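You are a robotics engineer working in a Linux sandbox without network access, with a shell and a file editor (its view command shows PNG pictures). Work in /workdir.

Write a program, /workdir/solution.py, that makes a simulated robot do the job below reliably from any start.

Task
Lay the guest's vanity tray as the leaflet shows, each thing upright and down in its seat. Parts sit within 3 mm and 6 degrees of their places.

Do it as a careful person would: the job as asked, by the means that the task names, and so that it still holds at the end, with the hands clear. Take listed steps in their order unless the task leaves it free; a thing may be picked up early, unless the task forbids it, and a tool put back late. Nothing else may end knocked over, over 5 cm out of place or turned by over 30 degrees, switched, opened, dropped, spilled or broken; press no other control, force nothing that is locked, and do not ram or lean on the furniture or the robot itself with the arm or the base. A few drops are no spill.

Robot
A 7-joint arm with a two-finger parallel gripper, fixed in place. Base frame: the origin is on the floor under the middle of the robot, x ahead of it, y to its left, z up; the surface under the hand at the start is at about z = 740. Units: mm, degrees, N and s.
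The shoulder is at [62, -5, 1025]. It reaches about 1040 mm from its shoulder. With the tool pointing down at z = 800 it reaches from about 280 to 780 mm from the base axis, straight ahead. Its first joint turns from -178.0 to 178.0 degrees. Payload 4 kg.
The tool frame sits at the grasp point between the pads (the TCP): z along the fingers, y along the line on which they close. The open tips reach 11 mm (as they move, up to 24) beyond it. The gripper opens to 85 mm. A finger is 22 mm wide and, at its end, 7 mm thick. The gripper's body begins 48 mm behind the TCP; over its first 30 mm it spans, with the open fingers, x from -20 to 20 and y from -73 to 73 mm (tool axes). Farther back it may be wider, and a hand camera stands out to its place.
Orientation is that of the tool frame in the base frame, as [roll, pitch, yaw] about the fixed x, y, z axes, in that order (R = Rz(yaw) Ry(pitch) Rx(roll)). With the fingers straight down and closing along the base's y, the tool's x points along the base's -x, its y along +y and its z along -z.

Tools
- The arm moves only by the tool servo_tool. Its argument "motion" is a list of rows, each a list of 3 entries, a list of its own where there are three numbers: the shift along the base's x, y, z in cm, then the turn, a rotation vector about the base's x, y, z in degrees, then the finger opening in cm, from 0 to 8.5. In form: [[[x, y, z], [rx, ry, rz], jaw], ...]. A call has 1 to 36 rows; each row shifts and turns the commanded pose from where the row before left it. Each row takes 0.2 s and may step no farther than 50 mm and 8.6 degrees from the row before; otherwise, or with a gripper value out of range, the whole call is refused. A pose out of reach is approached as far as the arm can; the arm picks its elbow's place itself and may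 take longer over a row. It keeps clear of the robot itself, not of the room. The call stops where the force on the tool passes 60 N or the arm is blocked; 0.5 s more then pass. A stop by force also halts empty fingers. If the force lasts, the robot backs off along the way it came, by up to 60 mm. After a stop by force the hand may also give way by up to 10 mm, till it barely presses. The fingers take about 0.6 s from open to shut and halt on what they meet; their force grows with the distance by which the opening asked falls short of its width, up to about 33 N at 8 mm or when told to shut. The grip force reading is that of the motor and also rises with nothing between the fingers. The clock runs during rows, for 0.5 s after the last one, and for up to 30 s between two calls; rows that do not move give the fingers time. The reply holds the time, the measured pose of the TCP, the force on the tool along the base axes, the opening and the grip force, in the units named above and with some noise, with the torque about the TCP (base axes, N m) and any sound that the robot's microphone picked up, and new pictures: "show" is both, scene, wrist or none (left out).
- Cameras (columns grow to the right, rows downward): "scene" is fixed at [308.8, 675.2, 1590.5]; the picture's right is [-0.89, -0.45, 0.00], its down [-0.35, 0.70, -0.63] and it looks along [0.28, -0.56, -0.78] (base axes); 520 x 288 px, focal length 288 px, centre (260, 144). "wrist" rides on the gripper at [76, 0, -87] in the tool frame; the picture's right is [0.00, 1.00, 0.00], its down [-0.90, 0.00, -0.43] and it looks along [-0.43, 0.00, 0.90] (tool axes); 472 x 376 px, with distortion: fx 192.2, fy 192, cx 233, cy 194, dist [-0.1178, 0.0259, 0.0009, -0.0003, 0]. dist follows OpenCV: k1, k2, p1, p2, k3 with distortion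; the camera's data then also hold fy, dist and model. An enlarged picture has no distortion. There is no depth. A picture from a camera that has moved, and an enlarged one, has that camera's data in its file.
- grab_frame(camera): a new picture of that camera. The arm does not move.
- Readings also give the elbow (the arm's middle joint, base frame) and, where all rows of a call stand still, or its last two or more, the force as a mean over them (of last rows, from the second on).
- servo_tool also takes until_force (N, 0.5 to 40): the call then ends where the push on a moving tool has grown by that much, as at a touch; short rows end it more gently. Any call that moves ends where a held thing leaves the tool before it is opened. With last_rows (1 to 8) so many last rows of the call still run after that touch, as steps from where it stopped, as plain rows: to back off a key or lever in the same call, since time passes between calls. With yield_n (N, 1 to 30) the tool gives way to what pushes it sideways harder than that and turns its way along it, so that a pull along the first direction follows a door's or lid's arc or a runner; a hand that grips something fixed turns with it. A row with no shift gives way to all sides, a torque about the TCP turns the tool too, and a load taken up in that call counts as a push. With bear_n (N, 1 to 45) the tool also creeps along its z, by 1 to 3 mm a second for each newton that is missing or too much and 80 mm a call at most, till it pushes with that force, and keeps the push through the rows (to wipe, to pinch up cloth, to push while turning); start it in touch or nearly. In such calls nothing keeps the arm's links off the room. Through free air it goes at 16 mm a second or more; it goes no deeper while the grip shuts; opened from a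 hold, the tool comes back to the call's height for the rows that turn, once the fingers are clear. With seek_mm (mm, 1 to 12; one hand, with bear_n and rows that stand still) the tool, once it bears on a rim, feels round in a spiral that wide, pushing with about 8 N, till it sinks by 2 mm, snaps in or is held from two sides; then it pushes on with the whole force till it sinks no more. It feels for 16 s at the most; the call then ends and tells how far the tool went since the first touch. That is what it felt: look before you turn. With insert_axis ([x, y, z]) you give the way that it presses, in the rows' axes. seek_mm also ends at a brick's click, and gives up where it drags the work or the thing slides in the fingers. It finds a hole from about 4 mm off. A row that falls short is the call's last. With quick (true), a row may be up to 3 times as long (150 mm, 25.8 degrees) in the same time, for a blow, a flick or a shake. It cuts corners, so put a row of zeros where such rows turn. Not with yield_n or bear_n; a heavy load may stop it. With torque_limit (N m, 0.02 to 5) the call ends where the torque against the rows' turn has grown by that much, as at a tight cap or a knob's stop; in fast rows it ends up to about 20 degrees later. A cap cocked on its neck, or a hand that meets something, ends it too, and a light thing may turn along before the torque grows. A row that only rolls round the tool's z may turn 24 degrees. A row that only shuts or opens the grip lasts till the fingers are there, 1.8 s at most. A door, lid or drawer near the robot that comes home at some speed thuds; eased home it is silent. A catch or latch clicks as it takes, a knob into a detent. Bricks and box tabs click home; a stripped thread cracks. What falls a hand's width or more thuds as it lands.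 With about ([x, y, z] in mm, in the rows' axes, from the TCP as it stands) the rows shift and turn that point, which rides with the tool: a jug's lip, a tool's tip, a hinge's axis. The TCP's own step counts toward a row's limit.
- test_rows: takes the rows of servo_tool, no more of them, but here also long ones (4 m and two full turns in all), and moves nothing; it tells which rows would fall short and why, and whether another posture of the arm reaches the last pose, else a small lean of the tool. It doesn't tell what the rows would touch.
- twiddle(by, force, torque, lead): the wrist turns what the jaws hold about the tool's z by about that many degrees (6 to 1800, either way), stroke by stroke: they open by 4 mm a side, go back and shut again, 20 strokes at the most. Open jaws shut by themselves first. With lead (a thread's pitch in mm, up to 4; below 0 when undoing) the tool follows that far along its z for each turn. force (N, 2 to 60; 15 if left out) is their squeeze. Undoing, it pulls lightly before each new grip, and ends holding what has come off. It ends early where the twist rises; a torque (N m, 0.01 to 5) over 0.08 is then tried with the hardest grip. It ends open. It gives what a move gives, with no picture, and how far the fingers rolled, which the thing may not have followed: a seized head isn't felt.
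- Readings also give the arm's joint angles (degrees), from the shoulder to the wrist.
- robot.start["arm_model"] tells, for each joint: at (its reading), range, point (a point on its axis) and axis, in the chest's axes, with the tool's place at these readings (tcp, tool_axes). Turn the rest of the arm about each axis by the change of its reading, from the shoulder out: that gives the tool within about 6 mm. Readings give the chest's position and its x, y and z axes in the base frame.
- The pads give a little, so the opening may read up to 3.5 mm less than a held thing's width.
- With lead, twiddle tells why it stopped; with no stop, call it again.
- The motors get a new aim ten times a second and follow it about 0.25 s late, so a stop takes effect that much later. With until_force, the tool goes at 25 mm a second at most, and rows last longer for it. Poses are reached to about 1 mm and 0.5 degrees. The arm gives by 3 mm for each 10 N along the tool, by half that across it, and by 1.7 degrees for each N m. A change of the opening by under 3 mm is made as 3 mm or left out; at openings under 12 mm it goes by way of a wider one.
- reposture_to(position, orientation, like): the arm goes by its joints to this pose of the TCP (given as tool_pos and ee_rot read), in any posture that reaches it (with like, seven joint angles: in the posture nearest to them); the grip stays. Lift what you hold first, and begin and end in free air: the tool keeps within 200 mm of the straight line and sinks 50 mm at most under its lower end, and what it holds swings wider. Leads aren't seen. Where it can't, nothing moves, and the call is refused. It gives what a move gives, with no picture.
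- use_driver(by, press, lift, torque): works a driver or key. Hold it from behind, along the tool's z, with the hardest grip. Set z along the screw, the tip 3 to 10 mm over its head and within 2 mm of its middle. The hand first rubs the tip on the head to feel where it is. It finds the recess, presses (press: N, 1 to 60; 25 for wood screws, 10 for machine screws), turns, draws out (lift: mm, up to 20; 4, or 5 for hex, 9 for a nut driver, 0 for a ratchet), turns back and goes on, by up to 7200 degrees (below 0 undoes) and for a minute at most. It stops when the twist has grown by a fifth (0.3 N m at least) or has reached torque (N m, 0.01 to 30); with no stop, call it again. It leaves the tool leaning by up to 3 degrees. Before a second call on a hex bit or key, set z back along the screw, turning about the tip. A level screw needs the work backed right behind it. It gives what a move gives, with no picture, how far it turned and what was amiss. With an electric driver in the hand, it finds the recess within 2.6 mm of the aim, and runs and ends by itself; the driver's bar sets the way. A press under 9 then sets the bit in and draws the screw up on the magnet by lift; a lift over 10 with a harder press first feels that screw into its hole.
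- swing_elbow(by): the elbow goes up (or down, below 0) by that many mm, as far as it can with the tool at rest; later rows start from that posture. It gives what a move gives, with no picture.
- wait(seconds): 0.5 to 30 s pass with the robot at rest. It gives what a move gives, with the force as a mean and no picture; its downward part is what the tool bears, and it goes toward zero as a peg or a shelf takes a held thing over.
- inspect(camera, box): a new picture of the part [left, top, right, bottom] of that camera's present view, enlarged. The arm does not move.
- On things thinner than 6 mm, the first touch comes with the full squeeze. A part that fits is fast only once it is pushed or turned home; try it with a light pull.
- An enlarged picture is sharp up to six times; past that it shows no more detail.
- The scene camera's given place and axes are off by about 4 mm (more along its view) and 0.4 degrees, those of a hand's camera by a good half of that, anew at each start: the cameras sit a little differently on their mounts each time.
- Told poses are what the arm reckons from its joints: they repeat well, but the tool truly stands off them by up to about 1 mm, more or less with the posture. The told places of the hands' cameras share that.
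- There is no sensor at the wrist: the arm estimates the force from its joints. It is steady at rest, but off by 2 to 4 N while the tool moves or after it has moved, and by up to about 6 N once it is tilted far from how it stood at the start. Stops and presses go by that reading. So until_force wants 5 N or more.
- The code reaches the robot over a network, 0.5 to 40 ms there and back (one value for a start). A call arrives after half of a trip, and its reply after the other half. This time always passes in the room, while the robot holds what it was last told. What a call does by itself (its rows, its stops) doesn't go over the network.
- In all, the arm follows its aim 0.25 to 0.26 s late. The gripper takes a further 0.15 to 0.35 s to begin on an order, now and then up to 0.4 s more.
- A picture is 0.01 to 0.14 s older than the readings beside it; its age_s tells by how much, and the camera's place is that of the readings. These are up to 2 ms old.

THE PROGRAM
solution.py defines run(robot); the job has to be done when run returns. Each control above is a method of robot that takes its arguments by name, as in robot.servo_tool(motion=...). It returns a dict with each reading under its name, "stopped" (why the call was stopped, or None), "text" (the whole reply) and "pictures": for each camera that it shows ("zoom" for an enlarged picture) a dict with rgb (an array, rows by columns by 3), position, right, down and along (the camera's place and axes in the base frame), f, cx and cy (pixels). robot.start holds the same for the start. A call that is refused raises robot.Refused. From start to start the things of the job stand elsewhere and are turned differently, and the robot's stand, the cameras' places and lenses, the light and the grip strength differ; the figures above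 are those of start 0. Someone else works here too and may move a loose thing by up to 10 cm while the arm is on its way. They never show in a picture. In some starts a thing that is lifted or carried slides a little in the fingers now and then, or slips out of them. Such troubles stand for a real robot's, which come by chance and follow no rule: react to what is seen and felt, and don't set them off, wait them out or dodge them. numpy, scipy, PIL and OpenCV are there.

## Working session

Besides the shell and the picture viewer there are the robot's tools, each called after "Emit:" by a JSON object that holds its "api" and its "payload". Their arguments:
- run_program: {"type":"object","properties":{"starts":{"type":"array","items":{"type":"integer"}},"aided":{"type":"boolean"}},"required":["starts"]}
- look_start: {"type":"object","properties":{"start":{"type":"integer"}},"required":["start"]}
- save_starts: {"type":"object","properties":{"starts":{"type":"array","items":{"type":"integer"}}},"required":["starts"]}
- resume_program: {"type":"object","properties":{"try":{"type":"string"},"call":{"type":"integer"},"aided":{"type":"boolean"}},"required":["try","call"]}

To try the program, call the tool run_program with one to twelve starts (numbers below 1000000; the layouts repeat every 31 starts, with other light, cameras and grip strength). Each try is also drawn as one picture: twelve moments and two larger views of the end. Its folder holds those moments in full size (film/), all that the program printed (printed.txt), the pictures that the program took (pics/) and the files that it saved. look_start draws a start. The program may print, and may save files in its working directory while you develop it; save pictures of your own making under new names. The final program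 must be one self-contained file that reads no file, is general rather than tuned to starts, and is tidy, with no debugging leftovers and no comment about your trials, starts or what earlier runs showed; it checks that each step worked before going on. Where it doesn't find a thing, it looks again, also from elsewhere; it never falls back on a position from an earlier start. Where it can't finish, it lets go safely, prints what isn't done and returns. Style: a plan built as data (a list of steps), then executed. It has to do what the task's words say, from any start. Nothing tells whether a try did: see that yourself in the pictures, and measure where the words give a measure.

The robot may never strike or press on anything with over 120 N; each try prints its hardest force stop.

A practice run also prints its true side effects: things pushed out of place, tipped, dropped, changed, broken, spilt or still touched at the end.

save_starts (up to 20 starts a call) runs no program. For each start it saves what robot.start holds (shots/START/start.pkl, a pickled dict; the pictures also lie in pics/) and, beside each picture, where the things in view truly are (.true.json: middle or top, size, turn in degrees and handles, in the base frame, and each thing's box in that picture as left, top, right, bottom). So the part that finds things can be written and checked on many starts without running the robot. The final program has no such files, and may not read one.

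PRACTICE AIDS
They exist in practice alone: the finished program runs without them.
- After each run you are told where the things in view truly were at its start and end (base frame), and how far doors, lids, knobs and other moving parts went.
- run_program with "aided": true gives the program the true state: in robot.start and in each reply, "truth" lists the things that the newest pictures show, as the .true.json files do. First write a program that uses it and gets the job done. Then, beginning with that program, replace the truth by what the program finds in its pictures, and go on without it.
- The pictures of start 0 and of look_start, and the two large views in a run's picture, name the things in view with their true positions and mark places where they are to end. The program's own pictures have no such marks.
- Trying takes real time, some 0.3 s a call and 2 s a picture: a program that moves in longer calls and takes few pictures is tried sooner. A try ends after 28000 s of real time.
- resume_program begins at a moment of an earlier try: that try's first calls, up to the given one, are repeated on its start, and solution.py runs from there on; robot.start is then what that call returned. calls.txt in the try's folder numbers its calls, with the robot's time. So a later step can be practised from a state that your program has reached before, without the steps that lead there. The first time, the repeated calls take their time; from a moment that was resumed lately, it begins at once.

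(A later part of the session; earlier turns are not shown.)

```bash
cd /workdir; ls; ls dev runs | head -100; wc -l dev/m*.py dev/hooks.py; cat dev/build.sh
```

```text
__pycache__
dev
ev.sh
mont.py
pics
runs
seg.sh
shots
slips.sh
solution.py
start0
v
dev:
base0.py
build.sh
cal2.py
cal_parts.py
cal_tray.py
calib.py
col.pkl
colstat.py
geo.py
hooks.py
lib.py
m0_head.py
m1_geo.py
m2_things.py
m3_vision.py
m4_arm.py
m5_world.py
m6_job.py
old
rect.py
show.py
t1.py
t_aim.py
t_col.py
t_col2.py
t_end.py
t_free.py
t_held.py
t_hover.py
t_leaf.py
t_plan.py
t_rest.py
t_rev.py
t_room.py
t_seat.py
t_soap.py
t_tone.py
t_wide.py

runs:
002_start1
003_start0
004_start0
005_start12
006_start1
006_start13
006_start14
006_start15
006_start17
006_start18
006_start19
006_start3
006_start4
006_start6
006_start8
006_start9
007_start0
007_start1
008_start0
009_start0
009_start2
009_start3
009_start4
009_start5
009_start6
009_start7
009_start8
010_start1
010_start10
010_start11
010_start12
010_start13
010_start14
010_start15
010_start9
011_start1
011_start11
011_start12
011_start13
011_start14
011_start15
012_start12
013_start1
013_start12
013_start14
013_start15
013_start16
013_start17
013_start18
013_start19
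   24 dev/m0_head.py
  174 dev/m1_geo.py
  119 dev/m2_things.py
  391 dev/m3_vision.py
  121 dev/m4_arm.py
  254 dev/m5_world.py
  331 dev/m6_job.py
   82 dev/hooks.py
 1496 total
cd /workdir/dev
cat m0_head.py m1_geo.py m2_things.py m3_vision.py m4_arm.py m5_world.py m6_job.py > ../solution.py
if [ "$1" != final ]; then cat hooks.py >> ../solution.py; fi
python3 -m py_compile ../solution.py && wc -l ../solution.py
```

```bash
cd /workdir/dev; cat m0_head.py m1_geo.py m2_things.py
```

```text
"""Lays the guest's vanity tray in the order of its leaflet.

Things are found by colour and outline, then measured by fitting their edges. Each part is measured
again in the fingers, in one picture with its seat, lowered under a force guard, and checked after it
is let go. Units are mm, degrees and N; a pose is a 4 x 4 matrix in the base frame.
"""
from dataclasses import dataclass
from functools import cached_property
from itertools import product

import cv2
import numpy as np
from scipy.optimize import least_squares
from scipy.spatial.transform import Rotation

UP = np.array([0.0, 0.0, 1.0])
TABLE_Z = 740.0
FLOORS = {"table": TABLE_Z, "slate": TABLE_Z + 4, "wood": TABLE_Z + 6}    # what a part may stand on, by its colour


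class Mishap(Exception):
    """A step did not go as planned."""


# ---------------------------------------------------------------- geometry

def unit(v):
    return v / np.maximum(np.linalg.norm(v, axis=-1, keepdims=True), 1e-9)


def turn(*rotvec):
    return Rotation.from_rotvec(rotvec, degrees=True).as_matrix()


def rotvec(matrix):
    return Rotation.from_matrix(matrix).as_rotvec(degrees=True)


def pose(place=(0, 0, 0), axes=None):
    out = np.eye(4)
    out[:3, 3] = place
    if axes is not None:
        out[:3, :3] = axes
    return out


def flat(x, y, z, yaw=0.0):
    return pose((x, y, z), turn(0, 0, yaw))


def inverse(p):
    return pose(-p[:3, :3].T @ p[:3, 3], p[:3, :3].T)


def carry(p, points):
    return np.asarray(points, float) @ p[:3, :3].T + p[:3, 3]


def shifted(p, by):
    return pose(p[:3, 3] + by, p[:3, :3])


def yaw_of(p):
    return np.degrees(np.arctan2(p[1, 0], p[0, 0]))


def tilt_of(p):
    return np.degrees(np.arccos(np.clip(p[2, 2], -1, 1)))


def wrap(angle, period=360.0):
    return (angle + period / 2) % period - period / 2


class Solid:
    """An upright prism. An outline is a radius or a pair of half sides.

    A hole goes down to `floor`, and its mouth is chamfered down by `lead`.
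    """

    def __init__(self, outline, z0, z1, hole=None, floor=None, lead=0.0, at=(0, 0), rounding=0.0):
        self.outline, self.z0, self.z1, self.rounding = outline, z0, z1, rounding
        self.hole, self.floor, self.lead = hole, z0 if floor is None else floor, lead
        self.at = np.array([at[0], at[1], 0.0])

    @staticmethod
    def ring(outline, step):
        """Points along an outline and their outward normals."""
        if np.isscalar(outline):
            count = 4 * int(np.ceil(1.6 * outline / step))
            angle = (np.arange(count) + 0.5) * 2 * np.pi / count
            normal = np.stack([np.cos(angle), np.sin(angle), 0 * angle], 1)
            return outline * normal, normal
        points, normals = [], []
        for axis in (0, 1):
            count = int(np.ceil(2 * outline[1 - axis] / step))
            for side in (-1, 1):
                p, n = np.zeros((count, 3)), np.zeros((count, 3))
                p[:, 1 - axis] = ((2 * np.arange(count) + 1) / count - 1) * max(outline[1 - axis] - 1, 0.5)
                p[:, axis], n[:, axis] = side * outline[axis], side
                points.append(p)
                normals.append(n)
        return np.vstack(points), np.vstack(normals)

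    def edges(self, eye, step):
        """Points on edges and contours as seen from eye, their tangents, and points just off them."""
        eye = eye - self.at
        r = self.rounding
        points, normals = self.ring(np.subtract(self.outline, r), step)
        found = [(points + z * UP, normals, np.tile(cap, (len(points), 1)))
                 for z, cap in ((self.z1 - r, UP), (self.z0 + r, -UP))]
        heights = np.linspace(self.z0 + r, self.z1 - r, int((self.z1 - self.z0) / step) + 2)[1:-1, None] * UP
        core = np.subtract(self.outline, r)
        if np.isscalar(core):
            bearing = np.arctan2(eye[1], eye[0])
            spread = np.arccos(min(self.outline / max(np.hypot(eye[0], eye[1]), 1e-6), 1.0))
            for side in (-1, 1):
                a = bearing + side * spread
                faces = [np.array([np.cos(a + d), np.sin(a + d), 0]) for d in (0, -0.3, 0.3)]
                found.append((core * faces[0] + heights, *(np.tile(f, (len(heights), 1)) for f in faces[1:])))
        else:
            for sx, sy in ((1, 1), (1, -1), (-1, 1), (-1, -1)):
                faces = ([sx, 0.0, 0], [0, sy, 0.0])
                found.append(([sx * core[0], sy * core[1], 0] + heights, *(np.tile(f, (len(heights), 1)) for f in faces)))
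        points, first, second = (np.vstack(column) for column in zip(*found))
        tangent, outward = unit(np.cross(first, second)), unit(first + second)
        sight = unit(eye - points)
        contour = np.sum(first * sight, 1) * np.sum(second * sight, 1) < 0
        across = unit(np.cross(tangent, sight))
        across *= np.sign(np.sum(across * outward, 1, keepdims=True))
        outward = np.where(contour[:, None], across, outward)
        keep = contour | (r < 2)
        points = points + r * outward
        probes = np.where(keep[:, None], points + 0.3 * outward, [0, 0, (self.z0 + self.z1) / 2])
        if self.hole is not None:
            ring, normals = self.ring(self.hole, step)
            along = np.cross(normals, UP)
            points = np.vstack([points, ring + (self.z1 - self.lead) * UP, ring + self.floor * UP])
            probes = np.vstack([probes, ring + (self.z1 + 0.3) * UP, ring - 0.3 * normals + (self.floor + 0.3) * UP])
            tangent = np.vstack([tangent, along, along])
        return points + self.at, tangent, probes + self.at

    @staticmethod
    def span(outline, origin, rays):
        """Where rays enter and leave an endless prism."""
        if np.isscalar(outline):
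            a = np.maximum(np.sum(rays[:, :2] ** 2, 1), 1e-9)
            b = rays[:, :2] @ origin[:2]
            square = b * b - a * (origin[:2] @ origin[:2] - outline ** 2)
            root = np.sqrt(np.maximum(square, 0))
            return (-b - root) / a, (-b + root) / a
        low = (-np.array(outline) - origin[:2]) / rays[:, :2]
        high = (np.array(outline) - origin[:2]) / rays[:, :2]
        return np.minimum(low, high).max(1), np.maximum(low, high).min(1)

    def hides(self, eye, points, grow=0.0):
        """Which points lie behind this solid, grown by `grow`, as seen from eye."""
        rays = points - eye
        rays = np.where(np.abs(rays) < 1e-6, 1e-6, rays)
        origin = eye - self.at
        low, high = (self.z0 - grow - origin[2]) / rays[:, 2], (self.z1 + grow - origin[2]) / rays[:, 2]
        enter, leave = self.span(np.add(self.outline, grow), origin, rays)
        enter = np.maximum(np.maximum(enter, np.minimum(low, high)), 0)
        leave = np.minimum(np.minimum(leave, np.maximum(low, high)), 1)
        hidden = leave > enter
        if self.hole is not None:
            hole_in, hole_out = self.span(np.subtract(self.hole, grow), origin, rays)
            lowest = origin[2] + np.minimum(enter * rays[:, 2], leave * rays[:, 2])
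            hidden &= (hole_in > enter) | (hole_out < leave) | (lowest < self.floor - 0.01)
        return hidden

    def distance(self, points):
        """How far points are from this solid; below 0 inside it."""
        p = points - self.at

        def beyond(outline):
            if np.isscalar(outline):
                return np.hypot(p[:, 0], p[:, 1]) - outline
            return joined(np.abs(p[:, 0]) - outline[0], np.abs(p[:, 1]) - outline[1])

        def joined(a, b):
            return np.hypot(np.maximum(a, 0), np.maximum(b, 0)) + np.minimum(np.maximum(a, b), 0)

        gap = joined(beyond(self.outline), np.maximum(p[:, 2] - self.z1, self.z0 - p[:, 2]))
        if self.hole is not None:
            gap = np.maximum(gap, -np.maximum(beyond(self.hole), self.floor - p[:, 2]))
        return gap

    @cached_property
    def hull(self):
        """Points round the foot, the waist and the top."""
        ring = self.ring(self.outline, max(np.max(self.outline) / 10, 7))[0]
        if not np.isscalar(self.outline):
            corners = np.array([[1, 1, 0], [1, -1, 0], [-1, 1, 0], [-1, -1, 0]])
            ring = np.vstack([ring, corners * [*np.subtract(self.outline, 0.3 * self.rounding), 0]])
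        return np.vstack([ring + self.at + z * UP for z in np.linspace(self.z0, self.z1, 3)])


# ---------------------------------------------------------------- the things and the plan

@dataclass
class Thing:
    """A shape with its origin in the middle of its foot."""
    solids: list
    colours: dict       # how much each colour speaks for it
    period: float       # the turn about its own z after which it is the same; 0 if it is round
    ways: tuple = ()    # rotation vectors of the ways in which it can lie other than upright

    @cached_property
    def hull(self):
        return np.vstack([solid.hull for solid in self.solids])

    @cached_property
    def height(self):
        return self.hull[:, 2].max()

    @cached_property
    def middle(self):
        return self.height / 2 * UP

    @cached_property
    def radius(self):
        return np.linalg.norm(self.hull - self.middle, axis=1).max()

    def resting(self, x, y, z, axes):
        """Its pose with these axes, its middle over (x, y) and its lowest point at z."""
        middle = axes @ self.middle
        return pose((x - middle[0], y - middle[1], z - (self.hull @ axes[2]).min()), axes)


TRAY, LEAFLET = "vanity tray", "leaflet"
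THINGS = {
    TRAY: Thing([Solid((101.8, 106.7), 0, 22, (95.2, 100.2), floor=6.4),
                 Solid((30.75, 43.75), 6.4, 14.4, (27.75, 40.75), lead=1.4, at=(-50, 51)),
                 Solid((36.75, 21.75), 6.4, 14.4, (33.75, 18.75), lead=1.4, at=(42, -56)),
                 Solid(17.25, 6.4, 17.8, 13.75, lead=0.9, at=(3, 51)),
                 Solid(28.25, 6.4, 17.8, 24.75, lead=0.9, at=(59, 51)),
                 Solid(32.25, 6.4, 17.8, 28.75, lead=0.9, at=(-50, -56)),
                 *[Solid((4, 2.7), 6.4, 22, at=(x, y)) for x in (-91, 91) for y in (-0.75, -13.25)]],
                {"wood": 1, "yellow": 0}, 360),
    LEAFLET: Thing([Solid((210, 1.5), 0, 300)], {"paper": 1, "pale": -0.3, "table": -0.5, "wood": 0, "yellow": 0, "teal": 0}, 360),
    "divider strip": Thing([Solid((93.7, 2.7), 0, 35.8)], {"brown": 1}, 180, ((90, 0, 0),)),
    "soap rest": Thing([Solid((27.1, 40.1), 0, 23.5, (23.7, 37.3), floor=3)], {"teal": 1, "pale": 0, "paper": 0.3, "slate": -0.5},
                       180, ((90, 0, 0), (0, 90, 0), (180, 0, 0))),
    "guest soap": Thing([Solid((21, 34), 0, 32, rounding=7.5)], {"yellow": 1}, 180, ((0, 90, 0), (90, 0, 0))),
    "lotion miniature": Thing([Solid(13.1, 0, 63.6, rounding=0.8), Solid(9.5, 65, 81.6, rounding=0.8)],
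                              {"pink": 2, "pale": 0.4, "paper": 0.6}, 0, ((90, 0, 0),)),
    "cotton jar": Thing([Solid(23.9, 0, 71.7, 20.5, floor=6, lead=1)], {"teal": 1, "yellow": -0.2, "black": 0}, 0, ((90, 0, 0), (180, 0, 0))),
    "jar stopper": Thing([Solid(19.8, 0, 8), Solid(24.4, 8, 14.4, rounding=1.2), Solid(8.1, 14.4, 29.5, rounding=2)],
                         {"brown": 1}, 0, ((135, 0, 0), (60, 0, 0))),
    "pumice stone": Thing([Solid((33.1, 17.8), 0, 28.1, rounding=6.1)], {"pale": 1, "paper": 1}, 180, ((90, 0, 0), (0, 90, 0))),
    "rinsing cup": Thing([Solid(28, 0, 84.6, 24.5, floor=6, lead=1)], {"pale": 1, "paper": 1, "black": 0}, 0, ((90, 0, 0), (180, 0, 0))),
}


@dataclass
class Step:
    """One picture of the leaflet."""
    part: str
    base: str           # what it is put into
    seat: tuple         # where its foot comes to stand, in the base's frame
    depth: float        # how far the seat's rim stands above that
    across: float       # the direction in the part's frame along which the fingers close
    width: float        # the part's width there
    tips: float         # how far above its foot the finger tips end
    play: float = 0.8   # how far it can shift in its seat
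    push: float = 10    # the force that brings it home


PLAN = [
    Step("divider strip", TRAY, (0, -7, 6), depth=16, across=90, width=6, tips=10),
    Step("soap rest", TRAY, (-50, 51, 6), depth=8.5, across=0, width=54, tips=12.5),
    Step("guest soap", "soap rest", (0, 0, 4), depth=19.5, across=0, width=42, tips=15, play=2.7),
    Step("lotion miniature", TRAY, (3, 51, 6), depth=12, across=0, width=26, tips=38),
    Step("cotton jar", TRAY, (59, 51, 6), depth=12, across=0, width=48, tips=42),
    Step("jar stopper", "cotton jar", (0, 0, 64), depth=8, across=0, width=16, tips=16, push=25),
    Step("pumice stone", TRAY, (42, -56, 6), depth=8.5, across=90, width=36, tips=11),
    Step("rinsing cup", TRAY, (-50, -56, 6), depth=12, across=0, width=56, tips=54),
]


# ---------------------------------------------------------------- the hand's shape

def tip_reach(opening):
    """How far the finger tips reach beyond the TCP."""
    return np.sqrt(57.15 ** 2 - (opening / 2 - 5.5) ** 2) - 32.9


def hand_solids(opening):
    """What the hand hides from its camera, in the tool frame."""
    tip, half = tip_reach(opening), opening / 2
    solids = [Solid((30, 75), -100, -62)]
    for side in (-1, 1):
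        solids += [Solid((11, 4), tip - 45, tip, at=(0, side * (half + 4))),
                   Solid((12, 5), tip - 45, tip - 17, at=(0, side * (half + 12))),
                   Solid((19, 14), -70, tip - 39, at=(0, side * (half + 15))),
                   Solid((19, 35), -70, tip - 52, at=(0, side * (min(half, 13) + 35)))]
    return solids


def hand_points(opening):
    """Points on the hand's skin in the tool frame, and the room that each should be given."""
    tip, half = tip_reach(opening), opening / 2
    found = []
    for back, thickness, wide, room in ((0, 7.5, 11, 1), (9, 7.5, 11, 1), (18, 12, 11, 2), (28, 15, 12, 3),
                                        (38, 24, 19, 4), (50, 30, 20, 5)):
        found += [(x, side * (half + out), tip - back, room)
                  for x in (-wide, 0, wide) for side in (-1, 1) for out in (0, thickness / 2, thickness)]
    found += [(x, y, -48, 6) for x in (-20, 0, 20) for y in np.linspace(-73, 73, 11)]
    found += [(x, y, z, 8) for x in (-80, -60, -40, 40, 60, 78, 95) for y in (-18, 0, 18) for z in (-72, -110)]
    found += [(x, y, -150, 10) for x in (60, 85) for y in (-45, 0, 45)]
    found += [(47 * np.cos(a), 47 * np.sin(a), z, 10)
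              for a in np.arange(12) * np.pi / 6 for z in (-75, -120, -170, -230, -310)]
    found = np.array(found)
    return found[:, :3], found[:, 3]
```

```bash
cd /workdir/dev; cat m3_vision.py
```

```text
# ---------------------------------------------------------------- seeing

# Log brightness, log red/green and log green/blue relative to the table top: mean and Cholesky factor.
COLOURS = {
    "table": ((0, 0, 0), (0.15, 0, 0.013, -0.003, 0.001, 0.017)),
    "slate": ((-0.63, -0.1, -0.18), (0.2, 0, 0.016, -0.001, 0.005, 0.02)),
    "wood": ((-0.3, 0.1, 0.19), (0.27, -0.021, 0.023, -0.039, 0.038, 0.037)),
    "brown": ((-0.92, 0.19, 0.08), (0.389, -0.021, 0.067, -0.048, 0.076, 0.033)),
    "teal": ((-1.1, -0.82, -0.17), (0.376, 0.201, 0.196, 0.001, 0.003, 0.03)),
    "yellow": ((0.05, -0.01, 0.09), (0.232, -0.002, 0.016, -0.007, 0.007, 0.023)),
    "pink": ((-0.49, 0.26, -0.2), (0.249, -0.006, 0.053, 0.001, -0.011, 0.032)),
    "pale": ((-0.25, -0.06, -0.1), (0.33, 0.001, 0.016, -0.006, 0.008, 0.021)),
    "paper": ((0.24, -0.055, -0.118), (0.11, 0, 0.016, 0, 0.005, 0.018)),
    "black": ((-1.6, -0.05, -0.07), (0.25, 0, 0.03, 0, 0, 0.05)),
}


def colour_densities(tones):
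    densities = []
    for mean, factor in COLOURS.values():
        lower = np.zeros((3, 3))
        lower[np.tril_indices(3)] = factor
        square = np.sum(((tones - np.float32(mean)) @ np.linalg.inv(lower).T.astype(np.float32)) ** 2, -1)
        densities.append((1 + square / 5) ** -4 / np.float32(np.linalg.det(lower)))
    return np.stack(densities, -1)


def hidden_from(eye, points, things):
    """Which points are behind things, given as {name: pose}."""
    hidden = np.zeros(len(points), bool)
    for name, place in things.items():
        back = inverse(place)
        for solid in THINGS[name].solids:
            hidden |= solid.hides(carry(back, eye), carry(back, points), 1.2)
    return hidden


class Camera:
    """What has been learnt about a camera: how it is off its told place, and its tint."""

    def __init__(self, name, first):
        self.name, self.lens = name, first
        self.offset = np.eye(4)
        self.tint = None


class Picture:
    """An undistorted picture, with the hand's pose and opening when it was taken."""

    def __init__(self, camera, data, hand, opening):
        self.camera, self.rgb, self.hand, self.opening = camera, data["rgb"], hand, opening
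        axes = np.stack([data["right"], data["down"], data["along"]], 1)
        self.told = pose(data["position"], Rotation.from_matrix(axes).as_matrix())
        self.f, self.centre = data["f"], np.array([data["cx"], data["cy"]]) - 0.5
        self.size = np.array(self.rgb.shape[1::-1], float)

    @property
    def eye(self):
        return self.told @ self.camera.offset

    def project(self, points):
        p = carry(inverse(self.eye), points)
        return self.centre + self.f * p[..., :2] / np.maximum(p[..., 2:], 1.0)

    def on_level(self, pixels, z):
        """Where the rays of these pixels come down to height z."""
        flat_rays = (np.asarray(pixels, float) - self.centre) / self.f
        rays = np.concatenate([flat_rays, np.ones_like(flat_rays[..., :1])], -1) @ self.eye[:3, :3].T
        return self.eye[:3, 3] + rays * (z - self.eye[2, 3]) / np.minimum(rays[..., 2:], -1e-3)

    def inside(self, pixels, border=0):
        return np.all((pixels >= border) & (pixels <= self.size - 1 - border), -1)

    def scale(self, point):
        """Pixels to the millimetre at this point."""
        return self.f / max(carry(inverse(self.eye), point)[2], 1.0)

    def hidden(self, points, others):
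        """Which points are behind the hand or behind other things."""
        eye, back = self.eye[:3, 3], inverse(self.hand)
        fingers = [solid.hides(carry(back, eye), carry(back, points), 1.2) for solid in hand_solids(self.opening)]
        return hidden_from(eye, points, others) | np.any(fingers, 0)

    def outlines(self, solids, place):
        return [cv2.convexHull(self.project(carry(place, solid.hull)).astype(np.float32))[:, 0] for solid in solids]

    def cover(self, solids, place):
        mask = np.zeros(self.rgb.shape[:2], np.uint8)
        for outline in self.outlines(solids, place):
            cv2.fillConvexPoly(mask, np.round(np.clip(outline, -5000, 5000)).astype(np.int32), 1)
        return mask > 0

    @cached_property
    def slopes(self):
        """The picture's slopes along its columns and rows, in units of its grain."""
        smooth = cv2.GaussianBlur(self.rgb.astype(np.float32), (0, 0), 0.8)
        slopes = [cv2.Sobel(smooth, cv2.CV_32F, *d, scale=1 / 8) for d in ((1, 0), (0, 1))]
        grain = max(float(np.median(np.linalg.norm(slopes[0], axis=2))), 0.8)
        return [slope / grain for slope in slopes]

    @cached_property
    def colours(self):
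        """For each pixel, the odds of each colour."""
        logs = np.log(cv2.GaussianBlur(self.rgb.astype(np.float32), (0, 0), 0.8) + 8)
        tones = np.stack([logs.mean(2), logs[..., 0] - logs[..., 1], logs[..., 1] - logs[..., 2]], -1)
        if self.camera.tint is None:
            self.camera.tint = self.table_tint(tones)
        some = tones[::8, ::8].reshape(-1, 3)
        zeros = [np.float32([level, *self.camera.tint]) for level in np.arange(4.5, 6.3, 0.08)]
        zero = max(zeros, key=lambda z: np.log(colour_densities(some - z).sum(-1) + 30).sum())
        densities = colour_densities(tones - zero)
        return densities / (densities.sum(-1, keepdims=True) + 0.3)

    def table_tint(self, tones):
        """The hue of the commonest bright tone within the arm's reach ahead."""
        rows, columns = np.mgrid[0:tones.shape[0]:5, 0:tones.shape[1]:5]
        ground = self.on_level(np.stack([columns, rows], -1), TABLE_Z)
        tones = tones[rows, columns][(ground[..., 0] > 420) & (np.hypot(ground[..., 0], ground[..., 1]) < 950)]
        tones = tones[tones[:, 0] > np.percentile(tones[:, 0], 45)]
        near = np.exp(-np.sum(((tones[::10, None] - tones) / [0.25, 0.025, 0.04]) ** 2, 2))
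        weight = near[near.sum(1).argmax()]
        return (weight @ tones / weight.sum())[1:]

    def odds(self, colour):
        return self.colours[..., list(COLOURS).index(colour)]

    def votes(self, name):
        """For each pixel, how much its colour speaks for (above 0) or against this thing."""
        return self.colours @ np.float32([THINGS[name].colours.get(colour, -1) for colour in COLOURS])

    def ridges(self, pixels, normals, reach, count):
        """The strongest edges across each pixel's normal: their offsets and strengths from 0 to 1."""
        steps = np.arange(-reach - 1, reach + 1.1, 0.5 if reach < 12 else 1.0)
        along = normals[:, ::-1] * [1, -1]
        gx = gy = 0
        for side in (-2, 0, 2):
            grid = ((pixels + side * along)[:, None] + steps[:, None] * normals[:, None]).astype(np.float32)
            gx = gx + cv2.remap(self.slopes[0], grid, None, cv2.INTER_LINEAR) / 3
            gy = gy + cv2.remap(self.slopes[1], grid, None, cv2.INTER_LINEAR) / 3
        nx, ny = normals[:, 0, None, None], normals[:, 1, None, None]
        across, askew = np.linalg.norm(gx * nx + gy * ny, axis=2), np.linalg.norm(gx * ny - gy * nx, axis=2)
        before, here, after = across[:, :-2], across[:, 1:-1], across[:, 2:]
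        strength = np.maximum(here - 1.5 * askew[:, 1:-1] - 1, 0) * (here >= before) * (here > after)
        offset = steps[1:-1] + (steps[1] - steps[0]) / 2 * (before - after) / np.minimum(before - 2 * here + after, -1e-6)
        best = np.argsort(-strength, axis=1)[:, :count]
        strength = np.take_along_axis(strength, best, 1)
        return np.take_along_axis(offset, best, 1) * (strength > 0), strength / (strength + 3)

    def edges(self, name, place, others):
        """The thing's visible edge points: in space, in the picture, and their normals there."""
        thing = THINGS[name]
        eye = carry(inverse(place), self.eye[:3, 3])
        step = np.clip(thing.radius / 25, 1.5, 4)
        points, tangents, probes = map(np.vstack, zip(*(solid.edges(eye, step) for solid in thing.solids)))
        probes = probes + 0.35 * unit(eye - probes)
        seen = ~np.any([solid.hides(eye, probes, -0.45 * solid.rounding) for solid in thing.solids], 0)
        points, tangents = carry(place, points[seen]), tangents[seen] @ place[:3, :3].T
        pixels = self.project(points)
        run = self.project(points + tangents) - pixels
        seen = self.inside(pixels, 5) & ~self.hidden(points + 2 * unit(self.eye[:3, 3] - points), others)
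        seen &= np.linalg.norm(run, axis=1) > 0.25 * self.scale(place[:3, 3])
        return points[seen], pixels[seen], unit(run[seen])[:, ::-1] * [1, -1]


@dataclass
class Fit:
    """A measured pose, the share of the visible edges that bear it out, and how closely they do."""
    pose: np.ndarray
    quality: float = 0.0
    score: float = 0.0


def fit_edges(pictures, name, guess, spread, others, frame=None):
    """Moves a thing from `guess` till its edges meet those of the pictures.

    `spread` tells how far the guess may be off: along x, y, z and about them, in `frame` if one is given.
    """
    spread = np.array(spread, float)
    if frame is None:
        frame = pose(carry(guess, THINGS[name].middle))
    others = {other: place for other, place in others.items() if other != name}
    random = np.random.default_rng(0)

    def moved(u):
        return frame @ pose(u[:3] * spread[:3], turn(*(u[3:] * spread[3:]))) @ inverse(frame) @ guess

    u = np.zeros(6)
    for scatter, starts in ((1.0, 160), (0.3, 50), (0.0, 1), (0.0, 1)):
        slopes, offsets, strengths = [], [], []
        for picture in pictures:
            points, pixels, normals = picture.edges(name, moved(u), others)
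            if len(points) < 8:
                continue
            if starts > 1 and len(points) > 260:
                points, pixels, normals = (a[np.linspace(0, len(a) - 1, 260).astype(int)] for a in (points, pixels, normals))
            local = carry(inverse(moved(u)), points)
            slope = np.stack([np.sum((picture.project(carry(moved(u + 0.01 * e), local)) - pixels) * normals, 1) * 100
                              for e in np.eye(6)], 1)
            reach = min(2.5 * scatter * np.linalg.norm(slope, axis=1).max(), 90) + 4
            offset, strength = picture.ridges(pixels, normals, round(reach), 10 if starts > 1 else 3)
            slopes.append(slope)
            offsets.append(np.pad(offset, ((0, 0), (0, 10 - offset.shape[1]))))
            strengths.append(np.pad(strength, ((0, 0), (0, 10 - offset.shape[1]))))
        if not slopes:
            return Fit(guess)
        slope, offset, strength = (np.vstack(a).astype(np.float32) for a in (slopes, offsets, strengths))
        change = scatter * random.normal(size=(starts, 6)) * (np.arange(starts) > 0)[:, None]
        widest = max(0.3 * scatter * np.median(np.linalg.norm(slope, axis=1)), 1.3)
        for width in np.geomspace(widest, 1.0 if starts > 1 else 0.8, 8 if starts > 1 else 5):
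            shift = (change @ slope.T).astype(np.float32)
            pull = strength * np.exp(-0.5 * ((offset - shift[..., None]) / np.float32(width)) ** 2)
            weight = pull.max(2)
            target = offset[np.arange(len(offset)), pull.argmax(2)]
            weighted = weight[..., None] * slope * (100 / len(slope) / width ** 2)
            normal = weighted.transpose(0, 2, 1) @ slope + np.eye(6)
            change = np.linalg.solve(normal, (np.sum(weighted * target[..., None], 1) - u)[..., None])[..., 0]
        best = np.argmax(weight.mean(1) - 0.004 * np.sum((u + change) ** 2, 1))
        u = u + change[best]
    enough = min(len(slope) / 40, 1.0)
    return Fit(moved(u), enough * float(np.mean(weight[best] > 0.2)), enough * float(np.mean(weight[best])))


def colour_match(picture, name, place, others):
    """How well the colours at a pose suit the thing, from -1 to 1; None if too little of it shows."""
    whole = picture.cover(THINGS[name].solids, place)
    free = whole & ~picture.cover(hand_solids(picture.opening), picture.hand)
    distance = np.linalg.norm(carry(place, THINGS[name].middle) - picture.eye[:3, 3])
    for other, spot in others.items():
        nearer = np.linalg.norm(carry(spot, THINGS[other].middle) - picture.eye[:3, 3]) < distance + 15
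        if other not in (name, TRAY) and (nearer or name == TRAY):
            free &= ~picture.cover(THINGS[other].solids, spot)
    if free.sum() < max(0.3 * whole.sum(), 30) or not picture.inside(picture.project(carry(place, THINGS[name].middle)), 3):
        return None
    return float(picture.votes(name)[free].mean())


def match_outlines(picture, name, votes, seed, attitudes):
    """Slides the thing's outline, in each attitude, over the votes round a seed; gives (score, pose) pairs."""
    thing = THINGS[name]
    scale = picture.scale(seed)
    shrink = min(1.0, (50 if thing.radius > 80 else 24) / (thing.radius * scale))
    half = int(2.3 * thing.radius * scale * shrink) + 3
    origin = picture.project(seed) - half / shrink
    patch = cv2.warpAffine(cv2.blur(votes, (int(1 / shrink),) * 2), np.c_[np.eye(2) / shrink, origin], (2 * half + 1,) * 2,
                           flags=cv2.INTER_LINEAR | cv2.WARP_INVERSE_MAP)
    found = []
    for axes in attitudes:
        place = thing.resting(seed[0], seed[1], TABLE_Z + (0 if name == TRAY else 4), axes)
        outlines = [(outline - origin) * shrink for outline in picture.outlines(thing.solids, place)]
        corner = np.floor(np.vstack(outlines).min(0)) - 4
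        size = (np.ceil(np.vstack(outlines).max(0)) - corner + 5).astype(int)
        if size.max() >= len(patch):
            continue
        inner = np.zeros(size[::-1], np.uint8)
        for outline in outlines:
            cv2.fillConvexPoly(inner, np.round((outline - corner) * 16).astype(np.int32), 1, shift=4)
        band = cv2.dilate(inner, np.ones((7, 7))) - inner
        score = (cv2.matchTemplate(patch, inner.astype(np.float32), cv2.TM_CCORR) / inner.sum()
                 - cv2.matchTemplate(np.maximum(patch, 0), band.astype(np.float32), cv2.TM_CCORR) / band.sum())
        _, top, _, where = cv2.minMaxLoc(score)
        middle = carry(place, thing.middle)
        there = picture.on_level(picture.project(middle) + (where - corner) / shrink, middle[2])
        found.append((top, shifted(place, there - middle)))
    return sorted(found, key=lambda pair: -pair[0])


def attitudes_of(name, fallen):
    """The axes in which a thing is looked for."""
    thing = THINGS[name]
    if name == LEAFLET:
        return [turn(0, 0, yaw) @ turn(-29.5, 0, 0) for yaw in range(-150, -29, 6)]
    upright = np.arange(0, 90 if name == TRAY else max(thing.period, 1), 5 if thing.radius > 80 else 12)
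    attitudes = [turn(0, 0, yaw) for yaw in upright]
    for way in thing.ways if fallen else ():
        span = 1 if thing.period == 0 and way[0] == 180 else 360
        attitudes += [turn(0, 0, yaw) @ turn(*way) for yaw in np.arange(0, span, 6 if thing.radius > 80 else 15)]
    return attitudes


def spot(picture, name, others, allowed, fallen=False):
    """Looks for a thing all over a picture; gives (merit, pose) pairs, the best first."""
    thing = THINGS[name]
    others = {other: place for other, place in others.items() if other != name}
    masked = picture.cover(hand_solids(picture.opening), picture.hand)
    for other, place in others.items():
        if other != TRAY:
            masked |= picture.cover(THINGS[other].solids, place)
    votes = np.where(masked, np.float32(-0.1), picture.votes(name))
    level = TABLE_Z + thing.height / 2
    blur = min(thing.radius / 4, 12 if name in (TRAY, LEAFLET) else 7) * picture.scale(picture.on_level(picture.size / 2, level))
    heat = cv2.GaussianBlur(sum(picture.odds(c) for c, vote in thing.colours.items() if vote >= 1) * ~masked, (0, 0), blur)
    rows, columns = np.mgrid[0:heat.shape[0]:3, 0:heat.shape[1]:3]
    ground = picture.on_level(np.stack([columns, rows], -1), level)
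    heat = heat[rows, columns] * allowed(ground)
    rough = []
    while heat.max() > 0.12 and len(rough) < 18:
        seed = ground[np.unravel_index(heat.argmax(), heat.shape)]
        heat[np.linalg.norm(ground - seed, axis=-1) < 0.9 * thing.radius] = 0
        rough += match_outlines(picture, name, votes, seed, attitudes_of(name, fallen))[:3]
    found = []
    for score, place in sorted(rough, key=lambda pair: -pair[0])[:5 if fallen else 2]:
        if score < 0.05:
            break
        score, place = (match_outlines(picture, name, votes, carry(place, thing.middle), [place[:3, :3]]) or [(score, place)])[0]
        if not allowed(carry(place, thing.middle)):
            continue
        wide = 8 if name in (TRAY, LEAFLET) else 3
        spread = (wide, wide, 2, 0, 0, 4 if thing.period or tilt_of(place) > 10 else 0)
        variants = {TRAY: [flat(0, 0, 0, yaw) for yaw in (0, 90, 180, 270)],
                    LEAFLET: [flat(x, 0, 0) for x in range(-120, 121, 20)]}
        for variant in variants.get(name, [np.eye(4)]):
            fit = fit_edges([picture], name, place @ variant, spread, others)
            found.append((min(score, 1.0) + fit.quality, fit.pose))
    return sorted(found, key=lambda pair: -pair[0])


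def fit_any_way(pictures, name, guesses, others):
    """The best fit of a part that may lie any way, from several guesses."""
    fits = [fit_edges(pictures, name, guess, (5, 5, 6, 10, 10, 10), others) for guess in guesses]
    best = max(fits, key=lambda fit: fit.score)
    return fit_edges(pictures, name, best.pose, (2, 2, 2, 3, 3, 3), others)


def tidied(name, place):
    """Of the poses that look the same, the most upright; a round thing is spun till its x is level."""
    thing = THINGS[name]
    if place[2, 2] < 0 and len(thing.solids) == 1 and thing.solids[0].hole is None:
        place = place @ pose(thing.height * UP, turn(180, 0, 0))
    return place if thing.period else place @ flat(0, 0, 0, -np.degrees(np.arctan2(place[2, 0], place[2, 1])))


def free_spots(pictures):
    """Points on the table or on a parts tray with nothing but bare floor round them."""
    spots = []
    for colour in ("table", "slate"):
        ground = np.stack(np.meshgrid(np.arange(250, 850, 5), np.arange(-650, 800, 5), [FLOORS[colour]], indexing="ij"), -1)[:, :, 0]
        bare = np.zeros(ground.shape[:2], bool)
        for picture in pictures:
            edges = cv2.dilate(np.linalg.norm(np.dstack(picture.slopes), axis=2), np.ones((5, 5))) > 7
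            odds = picture.odds(colour) * ~edges * ~picture.cover(hand_solids(picture.opening), picture.hand)
            bare |= cv2.remap(odds, picture.project(ground).astype(np.float32), None, cv2.INTER_LINEAR) > 0.5
        clearance = 5 * cv2.distanceTransform(np.pad(bare, 1).astype(np.uint8), cv2.DIST_L2, 5)[1:-1, 1:-1]
        clearance[np.abs(np.linalg.norm(ground[..., :2], axis=-1) - 570) > 140] = 0
        while clearance.max() > (55 if len(spots) > 1 else 40):
            spots.append(ground[np.unravel_index(clearance.argmax(), clearance.shape)])
            clearance[np.linalg.norm(ground - spots[-1], axis=-1) < 100] = 0
    return spots


def table_outline(picture):
    """The table top's outline in the base frame."""
    top = cv2.morphologyEx((picture.odds("table") > 0.6).astype(np.uint8), cv2.MORPH_OPEN, np.ones((5, 5)))
    rows, columns = np.nonzero(top)
    ground = picture.on_level(np.stack([columns, rows], 1), TABLE_Z)[:, :2]
    return cv2.convexHull(ground[np.linalg.norm(ground, axis=1) < 1100].astype(np.float32))[:, 0]


def within(outline, points, margin=0.0):
    """Which points lie over a convex outline, by at least the margin."""
    sides = unit(np.roll(outline, -1, 0) - outline)
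    inward = sides[:, ::-1] * [-1, 1]
    return np.all(points[..., :2] @ inward.T - np.sum(outline * inward, 1) > margin, -1)


def calibrate(pictures, tray, others):
    """Finds how the hand's camera sits on its mount from views of the tray; gives the tray's pose."""
    camera = pictures[0].camera
    for spread in ((4, 4, 3, 0.5, 0.5, 1.5), (1, 1, 1, 0.3, 0.3, 0.5)):
        sights = []
        for picture in pictures:
            fit = fit_edges([picture], TRAY, tray, spread, others)
            if fit.quality < 0.45:
                raise Mishap("the tray does not show where it was")
            points = picture.edges(TRAY, fit.pose, others)[0][::10]
            sights.append((picture, carry(inverse(fit.pose), points), picture.project(points)))

        def misfit(u):
            camera.offset = pose(u[:3], turn(*u[3:6]))
            place = flat(u[6], u[7], TABLE_Z + u[8], u[9])
            errors = [(picture.project(carry(place, points)) - pixels).ravel() / np.sqrt(len(points))
                      for picture, points, pixels in sights]
            return np.concatenate(errors + [0.3 * u[:3] / 3, 0.3 * u[3:6] / 0.3, [0.3 * u[8] / 0.5]])

        solution = least_squares(misfit, [0, 0, 0, 0, 0, 0, *tray[:2, 3], 0, yaw_of(tray)]).x
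        if np.linalg.norm(misfit(solution)) > 6:
            camera.offset = np.eye(4)
            raise Mishap("the views of the tray disagree")
        tray = flat(solution[6], solution[7], TABLE_Z, solution[9])
    return tray
```

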